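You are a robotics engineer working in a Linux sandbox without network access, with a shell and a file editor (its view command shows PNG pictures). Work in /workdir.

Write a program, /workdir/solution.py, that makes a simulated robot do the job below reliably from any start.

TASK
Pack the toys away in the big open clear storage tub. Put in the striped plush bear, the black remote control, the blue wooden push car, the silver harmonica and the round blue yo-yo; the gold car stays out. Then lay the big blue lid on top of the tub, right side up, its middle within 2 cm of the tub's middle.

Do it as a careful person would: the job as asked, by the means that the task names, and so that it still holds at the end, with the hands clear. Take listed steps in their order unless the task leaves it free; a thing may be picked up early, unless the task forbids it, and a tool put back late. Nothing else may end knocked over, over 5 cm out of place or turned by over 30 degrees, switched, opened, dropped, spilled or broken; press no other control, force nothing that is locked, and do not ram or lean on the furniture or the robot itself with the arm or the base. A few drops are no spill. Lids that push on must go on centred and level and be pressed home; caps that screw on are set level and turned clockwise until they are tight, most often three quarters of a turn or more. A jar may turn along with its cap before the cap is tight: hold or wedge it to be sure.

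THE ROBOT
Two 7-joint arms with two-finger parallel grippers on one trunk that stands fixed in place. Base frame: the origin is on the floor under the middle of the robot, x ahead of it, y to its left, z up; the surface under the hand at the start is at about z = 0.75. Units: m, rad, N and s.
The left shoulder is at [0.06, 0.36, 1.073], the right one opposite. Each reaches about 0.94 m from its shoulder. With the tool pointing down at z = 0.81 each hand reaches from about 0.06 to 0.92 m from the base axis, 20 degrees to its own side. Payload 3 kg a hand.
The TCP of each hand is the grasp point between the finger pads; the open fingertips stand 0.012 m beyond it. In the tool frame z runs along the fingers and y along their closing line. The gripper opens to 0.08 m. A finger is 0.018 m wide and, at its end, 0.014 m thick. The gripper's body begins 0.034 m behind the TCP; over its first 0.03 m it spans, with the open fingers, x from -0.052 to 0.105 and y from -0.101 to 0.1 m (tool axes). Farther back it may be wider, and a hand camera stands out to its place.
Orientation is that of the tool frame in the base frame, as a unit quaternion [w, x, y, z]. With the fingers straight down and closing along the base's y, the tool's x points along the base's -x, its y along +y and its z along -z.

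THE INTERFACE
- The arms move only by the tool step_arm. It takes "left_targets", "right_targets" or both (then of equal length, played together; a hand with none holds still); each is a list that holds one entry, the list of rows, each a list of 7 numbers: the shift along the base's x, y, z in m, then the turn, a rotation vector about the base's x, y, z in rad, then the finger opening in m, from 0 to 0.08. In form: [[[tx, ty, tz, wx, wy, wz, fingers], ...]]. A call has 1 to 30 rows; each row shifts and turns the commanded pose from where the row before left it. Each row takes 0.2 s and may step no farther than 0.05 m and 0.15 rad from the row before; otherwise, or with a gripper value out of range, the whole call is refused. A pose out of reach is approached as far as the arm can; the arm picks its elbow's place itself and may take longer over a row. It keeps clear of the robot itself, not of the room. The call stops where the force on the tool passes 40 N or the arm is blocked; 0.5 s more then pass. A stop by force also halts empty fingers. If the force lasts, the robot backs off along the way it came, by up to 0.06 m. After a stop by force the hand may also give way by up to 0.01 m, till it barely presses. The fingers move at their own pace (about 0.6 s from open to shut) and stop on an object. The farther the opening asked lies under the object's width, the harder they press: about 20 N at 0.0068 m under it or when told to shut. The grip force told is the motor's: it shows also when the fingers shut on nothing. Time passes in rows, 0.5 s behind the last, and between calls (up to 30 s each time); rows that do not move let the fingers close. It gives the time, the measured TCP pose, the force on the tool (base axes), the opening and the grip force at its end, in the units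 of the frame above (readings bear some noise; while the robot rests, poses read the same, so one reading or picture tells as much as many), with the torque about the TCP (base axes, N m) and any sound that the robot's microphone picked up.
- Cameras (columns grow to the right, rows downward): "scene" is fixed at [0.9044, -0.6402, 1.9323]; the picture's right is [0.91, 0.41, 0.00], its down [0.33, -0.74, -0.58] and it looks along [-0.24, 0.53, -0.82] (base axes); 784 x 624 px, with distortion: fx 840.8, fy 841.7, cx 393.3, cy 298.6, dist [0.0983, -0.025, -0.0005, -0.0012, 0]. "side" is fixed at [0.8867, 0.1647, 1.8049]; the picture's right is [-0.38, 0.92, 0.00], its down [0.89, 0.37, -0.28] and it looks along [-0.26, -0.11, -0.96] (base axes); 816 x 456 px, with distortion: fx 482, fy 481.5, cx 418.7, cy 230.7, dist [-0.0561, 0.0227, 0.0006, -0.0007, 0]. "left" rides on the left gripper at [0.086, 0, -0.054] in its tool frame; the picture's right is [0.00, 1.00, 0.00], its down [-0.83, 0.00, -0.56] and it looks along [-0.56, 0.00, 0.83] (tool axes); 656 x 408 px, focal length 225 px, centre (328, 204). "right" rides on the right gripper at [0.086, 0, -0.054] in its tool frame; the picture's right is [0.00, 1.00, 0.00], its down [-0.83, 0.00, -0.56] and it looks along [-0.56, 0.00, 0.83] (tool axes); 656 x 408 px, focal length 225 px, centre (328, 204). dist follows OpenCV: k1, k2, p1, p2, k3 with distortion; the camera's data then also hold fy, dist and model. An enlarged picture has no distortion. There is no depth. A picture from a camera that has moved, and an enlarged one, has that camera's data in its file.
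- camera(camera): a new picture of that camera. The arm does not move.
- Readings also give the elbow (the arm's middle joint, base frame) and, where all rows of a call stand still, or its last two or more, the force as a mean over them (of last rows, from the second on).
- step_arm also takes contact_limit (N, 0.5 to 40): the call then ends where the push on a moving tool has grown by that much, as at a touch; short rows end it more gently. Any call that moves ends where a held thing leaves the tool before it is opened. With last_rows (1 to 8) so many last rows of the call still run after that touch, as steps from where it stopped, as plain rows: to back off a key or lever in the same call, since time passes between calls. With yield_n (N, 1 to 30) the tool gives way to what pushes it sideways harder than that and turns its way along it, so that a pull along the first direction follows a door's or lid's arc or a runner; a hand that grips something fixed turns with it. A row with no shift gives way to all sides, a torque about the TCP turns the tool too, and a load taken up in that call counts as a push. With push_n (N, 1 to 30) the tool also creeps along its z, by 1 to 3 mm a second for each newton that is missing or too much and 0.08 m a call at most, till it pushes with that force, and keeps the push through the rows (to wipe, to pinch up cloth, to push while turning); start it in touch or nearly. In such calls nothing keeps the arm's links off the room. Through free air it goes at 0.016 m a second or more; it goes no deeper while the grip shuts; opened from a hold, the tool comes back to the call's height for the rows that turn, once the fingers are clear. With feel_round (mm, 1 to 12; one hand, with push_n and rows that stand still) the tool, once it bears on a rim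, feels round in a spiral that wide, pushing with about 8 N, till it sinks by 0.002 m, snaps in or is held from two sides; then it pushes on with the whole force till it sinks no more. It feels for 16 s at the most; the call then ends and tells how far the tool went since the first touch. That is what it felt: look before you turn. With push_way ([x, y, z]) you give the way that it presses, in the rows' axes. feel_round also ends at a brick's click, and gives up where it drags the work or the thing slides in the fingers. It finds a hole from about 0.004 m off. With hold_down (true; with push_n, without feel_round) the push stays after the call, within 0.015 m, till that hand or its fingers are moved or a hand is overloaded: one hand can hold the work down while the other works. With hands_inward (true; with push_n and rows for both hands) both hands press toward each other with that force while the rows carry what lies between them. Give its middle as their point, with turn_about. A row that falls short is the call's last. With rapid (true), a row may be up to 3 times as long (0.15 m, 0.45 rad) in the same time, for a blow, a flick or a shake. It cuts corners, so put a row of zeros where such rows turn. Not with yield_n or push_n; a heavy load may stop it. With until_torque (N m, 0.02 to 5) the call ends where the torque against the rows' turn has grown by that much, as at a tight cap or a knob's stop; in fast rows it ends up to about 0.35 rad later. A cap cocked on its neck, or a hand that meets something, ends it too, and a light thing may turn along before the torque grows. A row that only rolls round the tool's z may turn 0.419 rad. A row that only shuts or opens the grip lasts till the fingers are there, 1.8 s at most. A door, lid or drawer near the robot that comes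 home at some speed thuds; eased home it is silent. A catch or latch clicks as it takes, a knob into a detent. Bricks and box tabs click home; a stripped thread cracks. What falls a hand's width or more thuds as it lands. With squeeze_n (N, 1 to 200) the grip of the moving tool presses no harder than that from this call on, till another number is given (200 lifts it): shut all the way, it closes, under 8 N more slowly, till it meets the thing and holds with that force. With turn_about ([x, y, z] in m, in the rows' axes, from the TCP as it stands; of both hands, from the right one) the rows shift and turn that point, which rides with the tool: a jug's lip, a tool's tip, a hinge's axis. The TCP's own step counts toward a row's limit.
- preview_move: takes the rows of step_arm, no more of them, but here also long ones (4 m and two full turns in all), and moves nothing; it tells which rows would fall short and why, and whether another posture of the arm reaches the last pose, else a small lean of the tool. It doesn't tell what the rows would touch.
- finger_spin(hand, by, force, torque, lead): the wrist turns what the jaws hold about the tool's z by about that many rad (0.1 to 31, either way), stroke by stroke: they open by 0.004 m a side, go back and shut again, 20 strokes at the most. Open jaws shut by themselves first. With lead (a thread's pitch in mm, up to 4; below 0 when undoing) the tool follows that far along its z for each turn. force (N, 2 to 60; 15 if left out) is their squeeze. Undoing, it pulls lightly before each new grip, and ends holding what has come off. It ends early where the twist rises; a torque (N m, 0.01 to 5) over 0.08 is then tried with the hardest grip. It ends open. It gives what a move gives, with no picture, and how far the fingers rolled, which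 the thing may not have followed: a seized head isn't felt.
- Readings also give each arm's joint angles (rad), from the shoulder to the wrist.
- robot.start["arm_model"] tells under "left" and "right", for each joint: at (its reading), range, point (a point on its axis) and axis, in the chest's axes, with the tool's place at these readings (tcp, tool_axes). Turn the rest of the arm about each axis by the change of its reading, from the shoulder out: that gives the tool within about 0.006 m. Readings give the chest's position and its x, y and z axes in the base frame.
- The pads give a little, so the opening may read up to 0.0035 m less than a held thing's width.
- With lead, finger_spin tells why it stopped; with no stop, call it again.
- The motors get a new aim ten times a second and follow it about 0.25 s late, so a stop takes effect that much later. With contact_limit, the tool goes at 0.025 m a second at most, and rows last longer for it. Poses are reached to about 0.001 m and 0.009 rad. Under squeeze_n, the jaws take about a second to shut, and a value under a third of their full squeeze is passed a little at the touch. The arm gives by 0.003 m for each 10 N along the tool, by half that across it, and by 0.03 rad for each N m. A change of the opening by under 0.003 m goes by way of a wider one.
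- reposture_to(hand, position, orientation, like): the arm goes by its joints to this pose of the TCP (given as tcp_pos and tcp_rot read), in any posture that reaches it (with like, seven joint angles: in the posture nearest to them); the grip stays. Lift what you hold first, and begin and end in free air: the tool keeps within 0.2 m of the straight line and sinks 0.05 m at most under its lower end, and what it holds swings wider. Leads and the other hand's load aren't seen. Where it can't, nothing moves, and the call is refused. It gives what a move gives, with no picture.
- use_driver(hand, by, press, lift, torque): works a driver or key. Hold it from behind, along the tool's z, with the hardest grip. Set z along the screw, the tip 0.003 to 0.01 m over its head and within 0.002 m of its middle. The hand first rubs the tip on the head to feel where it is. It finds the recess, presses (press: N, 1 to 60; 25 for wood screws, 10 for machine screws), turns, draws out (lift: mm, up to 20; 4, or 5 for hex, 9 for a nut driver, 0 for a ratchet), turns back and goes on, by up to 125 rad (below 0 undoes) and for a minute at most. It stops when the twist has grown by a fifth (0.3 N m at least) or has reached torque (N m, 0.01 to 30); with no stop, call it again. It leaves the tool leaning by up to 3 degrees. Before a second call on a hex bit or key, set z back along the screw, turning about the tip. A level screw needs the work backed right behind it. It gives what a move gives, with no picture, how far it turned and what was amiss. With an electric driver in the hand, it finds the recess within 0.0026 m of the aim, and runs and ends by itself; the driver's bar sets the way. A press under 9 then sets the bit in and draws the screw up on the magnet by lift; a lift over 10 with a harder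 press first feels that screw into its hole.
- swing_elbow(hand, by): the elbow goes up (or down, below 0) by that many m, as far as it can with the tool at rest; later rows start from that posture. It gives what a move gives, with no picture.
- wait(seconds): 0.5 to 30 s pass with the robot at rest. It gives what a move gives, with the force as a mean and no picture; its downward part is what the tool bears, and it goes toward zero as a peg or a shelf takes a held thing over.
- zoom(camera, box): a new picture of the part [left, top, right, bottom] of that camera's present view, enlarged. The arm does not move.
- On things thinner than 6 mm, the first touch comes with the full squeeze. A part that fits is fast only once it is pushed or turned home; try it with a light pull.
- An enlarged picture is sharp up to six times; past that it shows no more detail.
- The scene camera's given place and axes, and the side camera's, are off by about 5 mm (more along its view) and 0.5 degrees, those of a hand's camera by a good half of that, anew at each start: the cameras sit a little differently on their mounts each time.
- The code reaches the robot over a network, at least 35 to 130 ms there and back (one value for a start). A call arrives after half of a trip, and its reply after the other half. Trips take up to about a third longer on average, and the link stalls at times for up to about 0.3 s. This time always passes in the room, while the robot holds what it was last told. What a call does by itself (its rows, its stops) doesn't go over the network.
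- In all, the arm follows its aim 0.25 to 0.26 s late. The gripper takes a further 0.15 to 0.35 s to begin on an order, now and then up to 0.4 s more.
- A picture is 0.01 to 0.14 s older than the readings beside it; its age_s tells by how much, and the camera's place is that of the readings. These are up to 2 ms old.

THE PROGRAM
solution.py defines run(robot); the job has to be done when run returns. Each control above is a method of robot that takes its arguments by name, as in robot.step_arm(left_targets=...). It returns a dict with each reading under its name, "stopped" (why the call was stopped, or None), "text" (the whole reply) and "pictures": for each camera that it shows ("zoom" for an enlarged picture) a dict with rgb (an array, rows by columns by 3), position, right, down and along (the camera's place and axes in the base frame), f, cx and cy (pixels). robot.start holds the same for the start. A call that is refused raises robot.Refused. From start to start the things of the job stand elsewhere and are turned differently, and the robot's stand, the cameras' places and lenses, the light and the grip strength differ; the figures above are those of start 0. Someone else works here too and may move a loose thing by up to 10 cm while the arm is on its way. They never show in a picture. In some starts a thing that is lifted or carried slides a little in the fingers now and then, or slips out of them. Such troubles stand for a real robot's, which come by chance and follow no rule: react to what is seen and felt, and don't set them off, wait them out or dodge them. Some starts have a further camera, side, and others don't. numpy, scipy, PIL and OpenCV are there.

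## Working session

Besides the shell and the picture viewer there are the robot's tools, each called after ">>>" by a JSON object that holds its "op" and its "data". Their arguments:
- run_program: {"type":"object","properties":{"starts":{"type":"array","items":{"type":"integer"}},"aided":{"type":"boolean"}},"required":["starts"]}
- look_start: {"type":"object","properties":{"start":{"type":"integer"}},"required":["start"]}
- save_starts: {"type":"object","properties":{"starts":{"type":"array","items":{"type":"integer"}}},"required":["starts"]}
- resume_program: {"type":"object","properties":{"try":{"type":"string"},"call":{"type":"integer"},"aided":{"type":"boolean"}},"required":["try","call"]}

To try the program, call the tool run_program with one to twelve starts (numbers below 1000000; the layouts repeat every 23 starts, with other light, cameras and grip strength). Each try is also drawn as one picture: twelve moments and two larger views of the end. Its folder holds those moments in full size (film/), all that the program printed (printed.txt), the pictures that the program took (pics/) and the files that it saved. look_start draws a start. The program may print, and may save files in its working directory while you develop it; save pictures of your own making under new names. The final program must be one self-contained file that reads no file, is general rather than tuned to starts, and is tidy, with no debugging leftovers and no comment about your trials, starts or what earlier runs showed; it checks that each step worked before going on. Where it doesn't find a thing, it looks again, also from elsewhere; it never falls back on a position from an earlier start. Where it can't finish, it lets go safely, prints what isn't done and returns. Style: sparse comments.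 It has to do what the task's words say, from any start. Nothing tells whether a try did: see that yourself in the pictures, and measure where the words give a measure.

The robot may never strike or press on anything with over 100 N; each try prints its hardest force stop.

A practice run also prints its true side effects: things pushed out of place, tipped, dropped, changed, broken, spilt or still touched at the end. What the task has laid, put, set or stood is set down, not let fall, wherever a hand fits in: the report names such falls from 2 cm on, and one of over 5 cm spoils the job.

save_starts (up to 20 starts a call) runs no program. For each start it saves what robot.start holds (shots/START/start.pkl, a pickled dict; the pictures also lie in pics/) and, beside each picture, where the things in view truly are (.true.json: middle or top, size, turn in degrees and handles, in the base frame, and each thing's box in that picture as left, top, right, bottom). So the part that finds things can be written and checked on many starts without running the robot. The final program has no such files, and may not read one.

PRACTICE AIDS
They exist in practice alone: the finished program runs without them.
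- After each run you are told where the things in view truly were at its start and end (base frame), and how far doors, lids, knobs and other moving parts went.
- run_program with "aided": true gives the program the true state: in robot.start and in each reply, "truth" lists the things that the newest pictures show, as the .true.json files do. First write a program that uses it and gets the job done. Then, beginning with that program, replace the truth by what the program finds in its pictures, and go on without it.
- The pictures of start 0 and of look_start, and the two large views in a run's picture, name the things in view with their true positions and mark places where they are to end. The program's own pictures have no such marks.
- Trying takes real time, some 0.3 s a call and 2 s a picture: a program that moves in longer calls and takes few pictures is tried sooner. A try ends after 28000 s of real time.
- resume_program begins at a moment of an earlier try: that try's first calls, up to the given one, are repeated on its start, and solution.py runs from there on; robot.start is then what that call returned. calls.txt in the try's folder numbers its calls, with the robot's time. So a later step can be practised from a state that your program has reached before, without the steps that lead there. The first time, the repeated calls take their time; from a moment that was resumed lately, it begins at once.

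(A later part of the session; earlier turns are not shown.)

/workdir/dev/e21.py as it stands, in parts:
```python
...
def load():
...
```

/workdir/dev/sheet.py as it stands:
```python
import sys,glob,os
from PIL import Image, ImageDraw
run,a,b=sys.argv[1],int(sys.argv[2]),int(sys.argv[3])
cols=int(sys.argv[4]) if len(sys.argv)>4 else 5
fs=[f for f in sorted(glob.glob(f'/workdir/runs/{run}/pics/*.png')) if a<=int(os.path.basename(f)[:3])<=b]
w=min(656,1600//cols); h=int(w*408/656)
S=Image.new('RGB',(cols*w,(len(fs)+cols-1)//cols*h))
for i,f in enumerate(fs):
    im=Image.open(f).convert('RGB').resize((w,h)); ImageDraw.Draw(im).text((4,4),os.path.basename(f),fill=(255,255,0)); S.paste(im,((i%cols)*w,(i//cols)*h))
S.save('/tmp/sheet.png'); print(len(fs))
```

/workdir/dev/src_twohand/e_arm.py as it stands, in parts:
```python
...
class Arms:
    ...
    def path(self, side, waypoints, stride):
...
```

View /tmp/sheet.png

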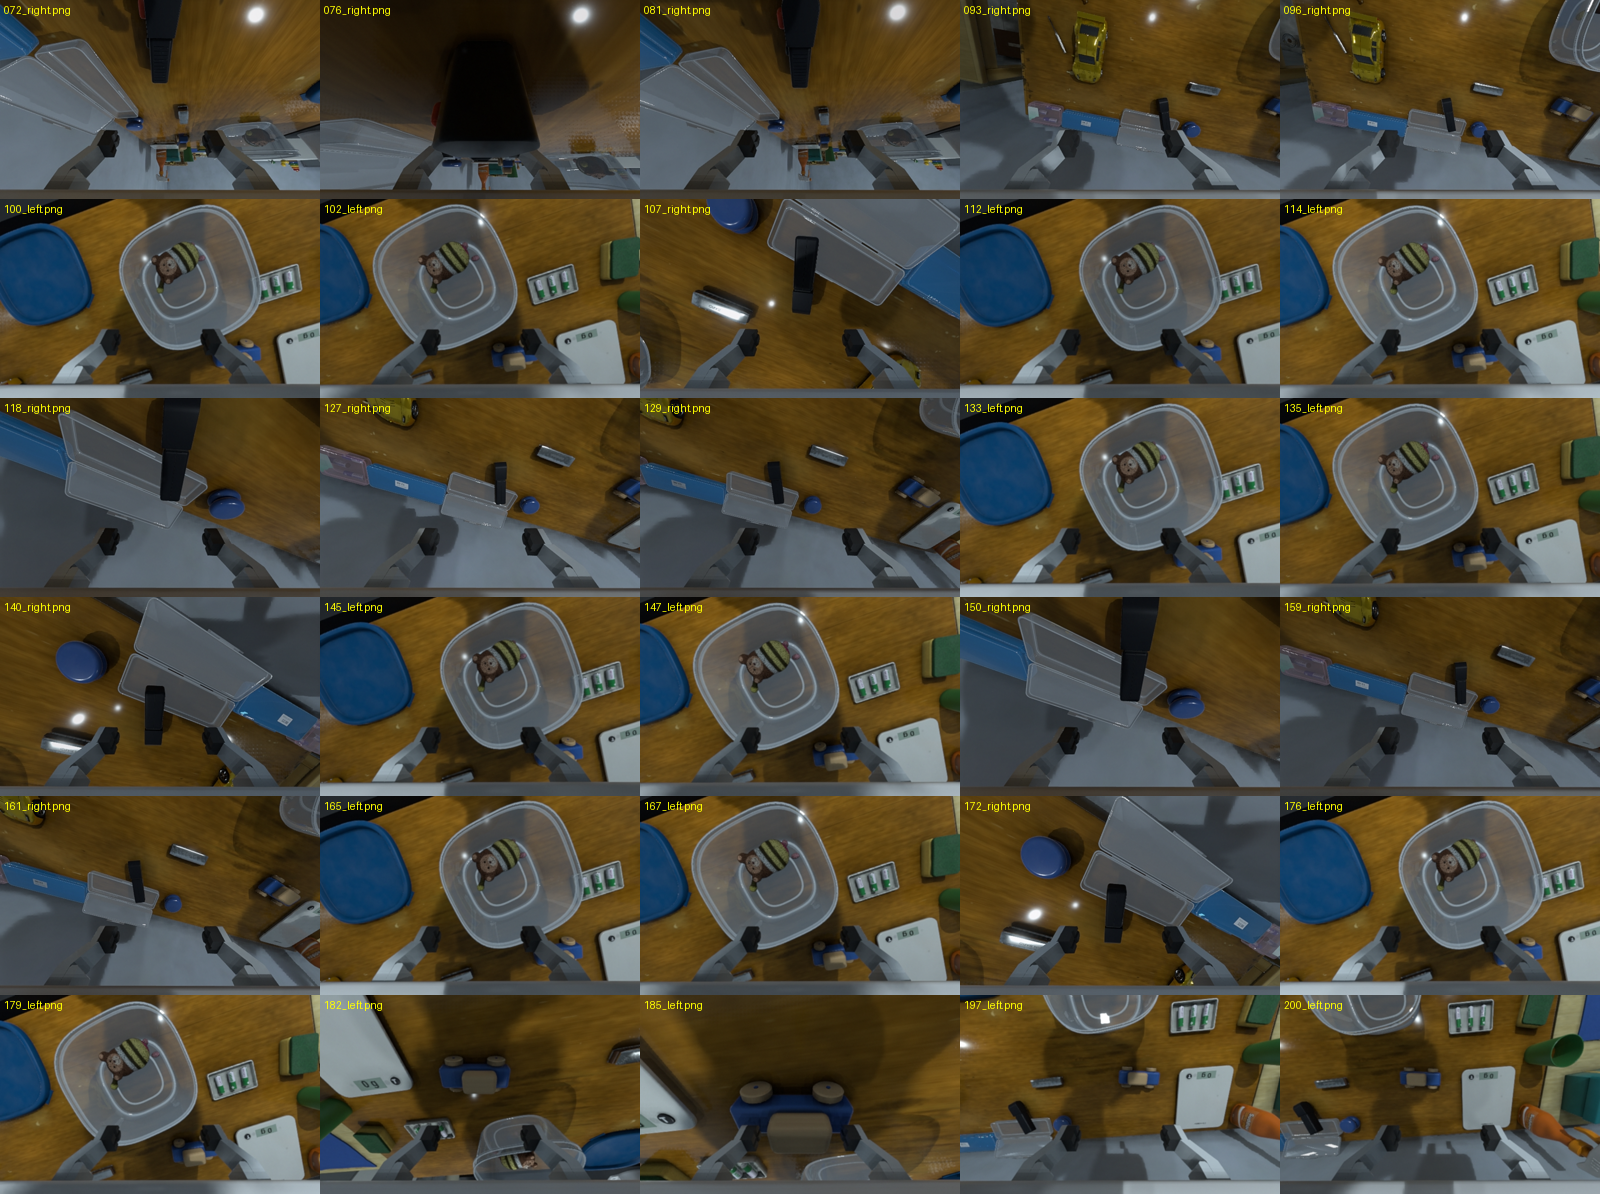

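```bash
cd /workdir; sed -n 55,112p runs/057_start351/calls.txt | tr '\n' ';'; cat > dev/tcp.py <<'E'
import json,numpy as np,sys,glob
sys.path.insert(0,'/workdir/dev')
import sol as S
np.set_printoptions(precision=3,suppress=True)
def tool_of(f):
    j=json.load(open(f))
    r,d,a,p=[np.array(j[k]) for k in ('right','down','along','position')]
    t=S.LENS_TILT
    y=r; z=a*np.cos(t)-d*np.sin(t); x=np.cross(y,z)
    T=np.eye(4); T[:3,:3]=np.c_[x,y,z]; T[:3,3]=p-T[:3,:3]@S.LENS
    return T
if __name__=='__main__':
  for n in sys.argv[2:]:
    f=glob.glob(f'/workdir/runs/{sys.argv[1]}/pics/{int(n):03d}_*.json')[0]; T=tool_of(f)
    print(f[-14:],T[:3,3],'z',T[:3,2],'y',T[:3,1],'tilt',np.degrees(np.arccos(-T[2,2]/np.linalg.norm(T[:3,2]))).round(0))
E
echo; python3 dev/tcp.py 057_start351 72 76 81 107 118 140 150; sed -n 149,248p solution.py; sed -n 378,616p solution.py; python3 dev/sheet.py 057_start346 147 287 6
```

```text
55 125.1 s step_arm;56 125.2 s camera;57 126.8 s step_arm;58 131.6 s step_arm;59 131.8 s camera;60 132.7 s step_arm;61 136.0 s step_arm;62 137.3 s step_arm;63 137.4 s camera;64 139.1 s step_arm;65 143.6 s step_arm;66 145.3 s step_arm;67 148.4 s step_arm;68 149.5 s wait;69 150.6 s wait;70 151.9 s step_arm;71 154.1 s step_arm;72 158.5 s step_arm;73 158.6 s camera;74 160.8 s step_arm;75 160.9 s camera;76 166.8 s step_arm;77 170.8 s step_arm;78 170.8 s camera;79 173.0 s step_arm;80 173.1 s camera;81 177.1 s step_arm;82 183.7 s step_arm;83 186.5 s step_arm;84 186.6 s camera;85 193.3 s step_arm;86 196.1 s step_arm;87 200.1 s step_arm;88 200.2 s camera;89 202.6 s step_arm;90 202.6 s camera;91 206.6 s step_arm;92 213.0 s step_arm;93 213.1 s camera;94 214.8 s step_arm;95 218.8 s step_arm;96 219.8 s wait;97 220.9 s wait;98 221.7 s step_arm;99 224.9 s step_arm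;100 227.7 s step_arm;101 227.7 s camera;102 229.9 s step_arm;103 230.2 s camera;104 236.3 s step_arm;105 240.3 s step_arm;106 240.4 s camera;107 242.6 s step_arm;108 242.6 s camera;109 246.6 s step_arm;110 253.4 s step_arm;111 256.1 s step_arm;112 256.2 s camera;
072_right.json [ 0.746 -0.2    0.873] z [ 0.068  0.398 -0.915] y [-0.986  0.167 -0.001] tilt 24.0
076_right.json [ 0.745 -0.205  0.769] z [ 0.073  0.404 -0.912] y [-0.983  0.184  0.003] tilt 24.0
081_right.json [ 0.744 -0.207  0.868] z [ 0.073  0.404 -0.912] y [-0.983  0.184  0.003] tilt 24.0
107_right.json [ 0.788 -0.115  0.87 ] z [ 0.245  0.129 -0.961] y [ 0.452 -0.892 -0.005] tilt 16.0
118_right.json [ 0.851 -0.093  0.871] z [ 0.303 -0.015 -0.953] y [-0.403  0.904 -0.143] tilt 18.0
140_right.json [ 0.851 -0.088  0.869] z [ 0.307 -0.    -0.952] y [ 0.421 -0.897  0.136] tilt 18.0
150_right.json [ 0.848 -0.094  0.87 ] z [ 0.307 -0.012 -0.951] y [-0.394  0.909 -0.138] tilt 18.0
def underside(points, cell):
    points = points[np.argsort(points[:, 2])]
    return points[np.unique(np.round(points[:, :2] / cell), axis=0, return_index=True)[1]]


class Shape:
    """A thing in one way of lying: x along it, the origin under its middle.

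    The first part bears the others. The period is the turn, in degrees, after which it looks the same.
    """

    def __init__(self, pieces, grips=(), roll=0, period=360):
        pieces = [(colour, apply(turn(x=roll * DEG), skin)) for colour, skin in pieces]
        body = np.vstack([skin for colour, skin in pieces if colour not in KEYS])
        low, high = body.min(0), body.max(0)
        self.parts = []
        for colour, skin in pieces:
            skin = skin - (0, (low[1] + high[1]) / 2, low[2])
            if colour in GLOSSY:
                self.parts += [Part(colour, skin[skin[:, 2] > skin[:, 2].max() - 0.005]), Part(GLOSSY[colour], skin)]
            else:
                self.parts.append(Part(colour, skin))
        self.grips, self.period, self.round = grips, period, period == 0
        self.skin = np.vstack([part.skin for part in self.parts])
        self.hull = np.vstack([part.hull for part in self.parts])
        self.height = high[2] - low[2]
        self.middle = np.array([0, 0, self.height / 2])
        self.sole = underside(self.skin, 0.005)
        self.keys_take_load = np.ptp(self.skin[:, 2]) > self.height + 0.002


@dataclass(eq=False)
class Item:
    """The first shape is the usual one. The berth is along and across the tub, with the bear's wall below 0."""
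    name: str
    shapes: list
    berth: tuple = ()
    soft: bool = False


def bear_shapes():
    body = block((0.002, 0, 0.0315), (0.052, 0.035, 0.0315), (2, 3), 0)
    pieces = []
    for colour, start, end in (("white", -0.0065, 0.005), ("fur", -1, -0.0065), ("wool", 0.005, 1)):
        band = body[(body[:, 0] > start - 0.003) & (body[:, 0] < end + 0.003)]
        pieces.append((colour, np.clip(band, (start, -1, -1), (end, 1, 1))))
    return [Shape(pieces, [Grip(0.0, 0.038, 0.066)] + [Grip(x, 0.038, 0.066, risk=2) for x in (-0.025, 0.025)])]


def remote_shapes():
    """Its keys are on a flank of its front half, so only the rear half is gripped."""
    pieces = [("black", block((-0.037, 0, 0.0155), (0.023, 0.0145, 0.0155), (4, 20))),
              ("black", block((0.022, 0, 0.0155), (0.037, 0.012, 0.014))),
              ("orange", block((-0.032, -0.0158, 0.0165), (0.008, 0.0027, 0.007))),
              ("black flank", block((-0.002, -0.0138, 0.0165), (0.007, 0.0027, 0.007)))]
    return [Shape(pieces, [Grip(0.024, 0.022, width), Grip(0.046, 0.022, width, risk=2)], roll)
            for roll, width in ((0, 0.024), (180, 0.024), (90, 0.029), (-90, 0.029))]


CABIN = -0.009


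def car_shapes():
    pieces = [("blue", block((0, 0, 0.024), (0.0625, 0.02, 0.015))),
              ("tan", block((CABIN, 0, 0.0505), (0.0285, 0.018, 0.0115), (8, 8)))]
    pieces += [("tan", block((x, y, 0.016), (0.016, 0.005, 0.016), (2, 10), 1))
               for x, y in product((-0.038, 0.038), (-0.026, 0.026))]
    upright = [Grip(-0.002, 0.054, 0.037), Grip(CABIN, 0.055, 0.057, np.pi / 2)]
    upright += [Grip(CABIN, 0.058, 0.057, np.pi / 2, y, 2 + 60 * abs(y)) for y in (-0.018, -0.009, 0.009, 0.018)]
    upright += [Grip(x, 0.058, 0.037, risk=2) for x in (-0.03, 0.013)]
    upright += [Grip(x, 0.032, 0.062, risk=2) for x in (-0.044, 0.044)]
    shapes = [Shape(pieces, upright)]
    for s in (1, -1):
        ends = [Grip(x, 0.046, 0.039, y=s * 0.0115, risk=2) for x in (-0.05, 0.042)]
        shapes.append(Shape(pieces, [Grip(0.0, 0.042, 0.053, y=-s * 0.0045)] + ends, s * 90))
    ends = [Grip(x, 0.048, 0.062, risk=2) for x in (-0.04, 0.04)]
    return shapes + [Shape(pieces, [Grip(0.0, 0.044, 0.04)] + ends, 180)]


def harmonica_shapes():
    pieces = [("steel", block((0, 0, 0.0105), (0.051, 0.014, 0.0105), (20, 10)))]
    return [Shape(pieces, [Grip(x, z, width, risk=2 * (x != 0)) for x in (0.0, -0.034, 0.034)], roll, 180)
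            for roll, z, width in ((0, 0.018, 0.028), (90, 0.021, 0.022))]


def yoyo_shapes():
    pieces = [("blue", block((0, 0, z), (0.0275, 0.0275, 0.0085), (2, 3))) for z in (0.0085, 0.0275)]
    # Pinched too far short of its middle, it squirts away.
    flat = [Grip(x, 0.029, 0.055, risk=risk, leeway=min(0.007, 0.0195 - x))
            for x, risk in ((0.0, 0), (0.006, 2), (0.01, 2.6), (0.013, 3.6), (0.0145, 4.8), (0.016, 6.5), (0.0175, 10))]
    on_edge = [Grip(0.0, 0.036, 0.036)] + [Grip(x, 0.036, 0.036, risk=2) for x in (-0.014, 0.014)]
    return [Shape(pieces, flat, period=0), Shape(pieces, on_edge, 90, 180)]


BEAR = Item("plush bear", bear_shapes(), (0.0, -0.062), soft=True)
REMOTE = Item("remote control", remote_shapes(), (-0.034, 0.006))
CAR = Item("push car", car_shapes(), (-0.014, 0.057))
HARMONICA = Item("harmonica", harmonica_shapes(), (-0.036, 0.006))
YOYO = Item("yo-yo", yoyo_shapes(), (0.058, -0.006))
TOYS = (BEAR, REMOTE, CAR, HARMONICA, YOYO)


@dataclass
class Grasp:
    side: str
    tool: np.ndarray
    held: np.ndarray
    grip: Grip
    opening: float
    cost: float


@dataclass
class Stow:
    tool: np.ndarray
    rest: np.ndarray
    fall: float
    cost: float


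# The arm picks its own posture, so the forearm may hang this much lower than reckoned.
SAG = 0.02


def forearm_skin(side, tool):
    """Points round the wrist joint and the forearm, which holds it from the inner side."""
    wrist = wrist_of(side, tool, 0.2)
    inward = SIDES[side] * unit(np.cross(wrist - tool[:3, 3], tool[:3, 2]))
    back = SHOULDER[side] + 0.2 * UP - wrist
    back = unit(back - inward * (back @ inward))
    frame = shift(*wrist)
    frame[:3, :3] = np.column_stack([back, np.cross(inward, back), inward])
    rings = [squircle(radius, z, 24, 2) for z, radius in zip(np.linspace(-0.055, 0.125, 10), [0.04] + [0.05] * 8 + [0.035])]
    rings += [squircle(0.047, d, 24, 2)[:, ::-1] + (0, 0, 0.08 - 0.35 * d) for d in np.arange(0.02, 0.24, 0.015)]
    return apply(frame, np.vstack(rings))


def repeats(tool, tried, within=0.012):
    return sum(gap(tool, old) < within and np.abs(tool - old)[:3, :3].max() < 0.2 for old in tried)


def approaches(toy, thing):
    """The reachable tool poses for each grip, with how the thing then sits in the hand and a cost for leaning."""
    shape = thing.shape
    turns = np.arange(0, 360, 10) if shape.round else (0, 180)
    rolls = (0, 8, -8) if shape.round else (0, 8, -8, 16, -16, 24, -24)
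    skews = (0,) if shape.round or toy.soft else (0, 15, -15)
    pitches = [0] + [s * pitch for pitch in (8, 16, 24, 30, 34, 38, 42, 46) for s in (1, -1)]
    for half_turn, roll, skew, pitch in product(turns, rolls, skews, pitches):
        lying = thing.pose @ turn(z=half_turn * DEG) if shape.round else thing.pose
        pitched = turn(y=pitch * DEG) @ DOWN
        attitude = turn(z=skew * DEG) @ turn(x=roll * DEG) @ pitched
        cost = abs(pitch) / 16 + abs(roll) / (16 if toy.soft else 5) + abs(skew) / 5
        sides = list(SIDES)
        for grip in shape.grips:
            square = shift(grip.x, grip.y, grip.z) @ turn(z=0 if shape.round else grip.angle + half_turn * DEG)
            tool = lying @ square @ attitude
            for side in [side for side in sides if reachable(side, tool)]:
                # A hard thing squares itself to the pads as they shut.
                held = np.linalg.inv(square @ (attitude if toy.soft else pitched))
                yield Grasp(side, tool, held, grip, OPEN, cost + grip.risk + 0.6 * (not reachable(side, tool, 0.006)))
                if shape.round:
                    sides.remove(side)


def grasps(toy, thing, others, tried):
    """The ways to grip a thing from above, the plainest and roomiest first."""
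    own = Relief().with_thing(thing)
    tight, roomy = others.grown(0.003), others.grown(0.012)
    sole = apply(thing.pose, thing.shape.sole)
    wedged = max(0, tight.overlap(sole))
    found = []
    for grasp in approaches(toy, thing):
        options = []
        for slack, slack_cost in ((0.024, 0.0), (0.012, 0.7)):
            opening = min(OPEN, grasp.grip.width + slack)
            hand = apply(grasp.tool, hand_skin(opening))
            if own.overlap(hand) <= (0.012 if toy.soft else -0.001) and hand[:, 2].min() > TABLE + 0.002:
                squeeze = 600 * max(0, tight.overlap(hand) + 0.002) + min(1, 100 * max(0, roomy.overlap(hand) + 0.003))
                options.append((slack_cost + squeeze, opening))
        if options:
            cost, opening = min(options)
            squared = np.c_[apply(grasp.tool @ grasp.held, thing.shape.sole)[:, :2], sole[:, 2]]
            cost += 300 * max(0, tight.overlap(squared) - wedged)
            graze = roomy.overlap(forearm_skin(grasp.side, grasp.tool))
            cost += 600 * max(0, graze) + 200 * max(0, graze + SAG / 2) + repeats(grasp.tool, tried)
            found.append(replace(grasp, opening=opening, cost=grasp.cost + cost))
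    return sorted(found, key=lambda grasp: grasp.cost)


def release_opening(toy, grip):
    return min(OPEN, grip.width + (0.008 if toy.soft else 0.007))


def berths(toy, tub, packed):
    """The toy's place in those turns and mirrorings of the packing pattern that best agree with what is in the tub.

    The harmonica's is on the remote, or on the car's roof if it would press the remote's keys.
    """
    if toy is HARMONICA and CAR in packed and any(thing.shape.keys_take_load for thing in packed.values()):
        return [packed[CAR].pose @ shift(CABIN)]
    frames = [tub @ turn(z=k * np.pi / 2) @ np.diag([mirror, 1.0, 1.0, 1.0])
              for k, mirror in product(range(4), (1, -1))]
    misfit = np.array([sum(gap(frame @ shift(*other.berth), thing.pose) for other, thing in packed.items())
                       for frame in frames])
    return [frame @ shift(*toy.berth) for frame, off in zip(frames, misfit) if off < misfit.min() + 0.02]


class Packer:
    """Finds where a held toy can be set down in the tub: low, steady, and with room for the hand."""

    def __init__(self, tub, packed, margin=0.0):
        self.tub, self.packed = tub, packed
        walls, hard, soft = Relief().with_tub(tub), Relief(), Relief()
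        for toy, thing in packed.items():
            if toy.soft:
                soft = soft.with_thing(thing)
            else:
                hard = hard.with_thing(thing)
        self.ground = walls | hard | soft
        self.padded = walls.grown(0.004 + margin) | hard.grown(0.002 + margin / 2) | soft
        squashed = Relief(cv2.erode(soft.z, disc(2)) - 0.008)
        self.snug = walls.grown(0.002 + margin) | hard.grown(0.002 + margin / 2) | squashed
        steps = np.arange(-0.072, 0.073, 0.004)
        spots = np.stack(np.meshgrid(steps, steps), -1).reshape(-1, 2) + np.rint(tub[:2, 3] / CELL) * CELL
        self.spots = spots[squircle_norm(tub, spots) < 0.072]

    def best(self, toy, shape, grasp):
        """Try the toy's berth with ample room round the hand, then with little, then the whole tub."""
        step = 30 if shape.round else 90
        stow = self.search(toy, shape, grasp, self.padded, 0.022, step)
        if not stow or stow.cost > 0.03:
            stow = self.search(toy, shape, grasp, self.snug, 0.022, step, stow)
        if not stow or stow.cost > 0.04:
            stow = self.search(toy, shape, grasp, self.padded, 1.0, 22.5, stow)
        return stow

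    def search(self, toy, shape, grasp, bounds, stray, yaw_step, best=None):
        hand = hand_skin(release_opening(toy, grasp.grip))
        to_tool = shift(*-shape.middle) @ np.linalg.inv(grasp.held)
        rolls = (0, 15, -15, 24, -24, 30, -30, 36, -36) if toy.soft else (0, 7, -7, 14, -14)
        pitches = (0, 10, -10, 20, -20, 30, -30) if shape.round else (0, 8, -8)
        quarters = [(shape.sole[:, 0] * a > 0.004) & (shape.sole[:, 1] * b > 0.003)
                    for a, b in product((1, -1), repeat=2)]
        bed = self.ground if toy.soft else bounds
        pull = 1.5 if toy.soft else 0.5
        # A round toy slides off a perch.
        gravity = 1.0 if shape.round else 0.3
        places = berths(toy, self.tub, self.packed)
        for yaw in yaw_of(self.tub) + np.arange(0, 360, yaw_step) * DEG:
            off = np.min([np.linalg.norm(self.spots - place[:2, 3], axis=1)
                          + (0 if shape.round else 0.04 * abs(wrap(yaw - yaw_of(place), np.pi)))
                          for place in places], 0)
            spots, off = self.spots[off < stray], off[off < stray]
            if not len(spots):
                continue
            sole = apply(turn(z=yaw), shape.sole)
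            props = np.array([self.ground.landing(sole[quarter], spots) for quarter in quarters])
            rest, wobble = props.mean(0), np.ptp(props, axis=0)
            top = props.max(0) + shape.height + 0.3 * wobble
            base = gravity * rest + 0.5 * wobble + pull * off + 10 * np.maximum(0, top - HEADROOM)
            for roll, pitch in product(rolls, pitches):
                tilt_cost = (abs(roll) * (0.2 if toy.soft else 1) + abs(pitch)) * 0.0003
                keep = np.flatnonzero(base + tilt_cost < (best.cost if best else 1.0))
                if not len(keep):
                    continue
                attitude = turn(z=yaw) @ turn(y=pitch * DEG) @ turn(x=roll * DEG)
                cloud = apply(attitude @ to_tool, hand)
                cloud = cloud[cloud[:, 2] < TUB_HEIGHT - shape.middle[2]]
                height = np.maximum(bounds.landing(cloud, spots[keep]) + 0.001,
                                    bed.landing(apply(attitude, shape.sole - shape.middle), spots[keep]))
                fall = np.maximum(0, height - shape.middle[2] - rest[keep])
                cost = base[keep] + tilt_cost + fall + 2 * np.maximum(0, fall - 0.015)
                for i in np.argsort(cost)[:6]:
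                    if best and cost[i] >= best.cost:
                        break
                    tool = shift(*spots[keep[i]], TABLE + height[i]) @ attitude @ to_tool
                    if (reachable(grasp.side, tool, 0.006) and reachable(grasp.side, shift(z=0.17) @ tool, 0.003)
                            and self.padded.overlap(forearm_skin(grasp.side, tool)) < -SAG):
                        best = Stow(tool, on_table(*spots[keep[i]], yaw, rest[keep[i]]), fall[i], cost[i])
                        break
        return best


def plan_stow(toy, thing, options, packer):
    """The grasp that gives the best pick and set-down together, with that set-down."""
    best, stows = None, {}
    for grasp in options:
        if (best and grasp.cost > best[0] - 0.3) or len(stows) >= 24:
            break
        key = (grasp.side, np.round(grasp.held, 3).tobytes())
        if grasp.grip.risk or key in stows:
            continue
        stow = stows[key] = packer.best(toy, thing.shape, grasp)
        if stow and (best is None or grasp.cost + 100 * stow.cost < best[0]):
            best = (grasp.cost + 100 * stow.cost, grasp, stow)
    return best and best[1:]


def plan_draw(thing, options, others, tub):
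    """A grasp, a free place that is easier to pick from, and the lift needed on the way there."""
    sole = apply(thing.pose, thing.shape.sole) - thing.pose[:3, 3]
    spots = GRID[::5, ::5].reshape(-1, 2)
    way = np.linalg.norm(spots - thing.pose[:2, 3], axis=1)
    spots, way = spots[way < 0.3], way[way < 0.3]
    near = others.grown(0.012)
    cost = 4 * way + 1000 * near.landing(sole, spots) + 30 * others.grown(0.034).landing(sole, spots)
    cost += 30 * np.maximum(0, 0.245 - squircle_norm(tub, spots)) + 100 * (spots[:, 0] < 0.42)
    stretch = {side: np.linalg.norm(spots - SHOULDER[side][:2], axis=1) for side in SIDES}
    packers = [side for side in SIDES if np.linalg.norm(tub[:2, 3] - SHOULDER[side][:2]) < 0.78] or SIDES
    cost += 40 * np.maximum(0, np.min([stretch[side] for side in packers], 0) - 0.775)
    ranked = np.argsort(cost)[:np.count_nonzero(cost < 8)]
    sector = np.arctan2(*(spots - thing.pose[:2, 3]).T) // (15 * DEG) + 100 * np.digitize(way, (0.02, 0.05, 0.09, 0.15))
    choice = ranked[np.sort(np.unique(sector[ranked], return_index=True)[1])]
    best = None
    for grasp in options[:12]:
        body = np.vstack([apply(grasp.tool, hand_skin(grasp.opening)), sole + thing.pose[:3, 3]])
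        before = forearm_skin(grasp.side, grasp.tool)
        for i in choice:
            if best and grasp.cost + cost[i] > best[0]:
                break
            move = np.append(spots[i] - thing.pose[:2, 3], TABLE - thing.pose[2, 3])
            tool = shift(*move) @ grasp.tool
            if not reachable(grasp.side, tool):
                continue
            after = forearm_skin(grasp.side, tool)
            clash = max(0, near.overlap(apply(tool, hand_skin(grasp.opening))), near.overlap(after) + SAG)
            hurdle = max(near.hurdle(body, move), others.hurdle(body, move))
            for relief in (near, others):
                graze = relief.sweep(np.vstack([before, after - move]), move)
                if graze > relief.overlap(before) + 0.003:
                    hurdle = max(hurdle, graze + SAG)
            lift = 0.0015 if hurdle < 0.001 else hurdle + 0.015 / (1 + grasp.grip.risk)
            total = grasp.cost + cost[i] + 600 * clash + (10 + 8 * grasp.grip.risk ** 2) * lift
            if lift < 0.14 and (best is None or total < best[0]):
                best = (total, grasp, move, lift)
    return best and best[1:]


38
```

View /tmp/sheet.png

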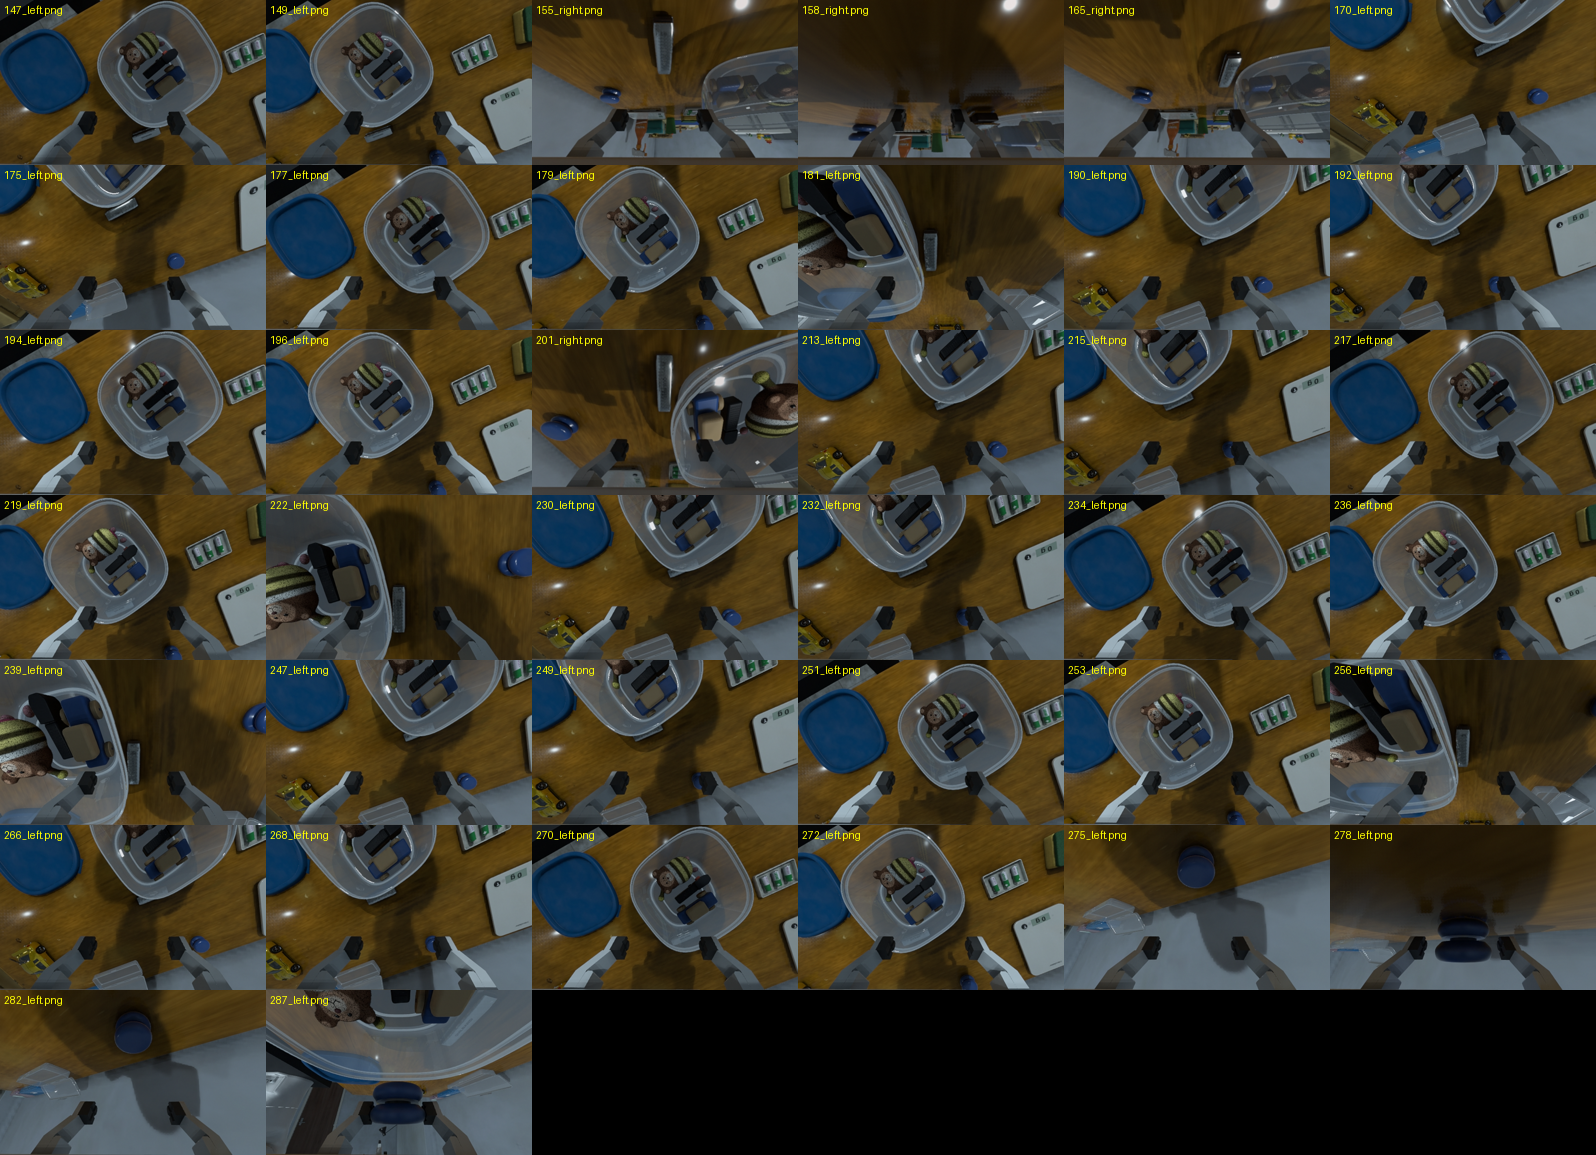

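```bash
cd /workdir && ls && ls src dev && wc -l src/* && md5sum solution.py dev/v4.py && cat dev/build.sh
```

```text
dev
pics
runs
shots
solution.py
src
start0
v
dev:
aid1.py
aid2.py
base.py
brief.sh
build.sh
data.py
dist.py
e1.pkl
e1.py
e10.py
e11.py
e12.py
e13.py
e14.py
e15.py
e16.py
e17.py
e18.py
e19.py
e2.py
e20.py
e21.py
e22.py
e3.py
e4.py
e5.py
e6.py
e7.py
e8.py
e9.py
ed.py
geo.py
gmm.py
labels.py
lib.py
m13.pkl
m14.pkl
mont.py
mounts.pkl
old_job.py
px.pkl
sheet.py
sol.py
sol_012.py
src_twohand
src_v1b
src_v1c
src_v2
src_v3
t_find.py
t_hand.py
t_near.py
t_pack.py
t_tub.py
tcp.py
tr.py
truthpose.py
v1.py
v2.py
v3.py
v4.py
yoyo_cases.pkl

src:
a_base.py
b_models.py
c_plan.py
d_see.py
e_arm.py
f_world.py
g_job.py
  103 src/a_base.py
  208 src/b_models.py
  336 src/c_plan.py
  503 src/d_see.py
  124 src/e_arm.py
  235 src/f_world.py
  212 src/g_job.py
 1721 total
578033a60dc1d1330766a279777bbd18  solution.py
578033a60dc1d1330766a279777bbd18  dev/v4.py
#!/bin/bash
cd /workdir; cat src/[a-z]_*.py > dev/sol.py; cat dev/sol.py "$@" > solution.py
```

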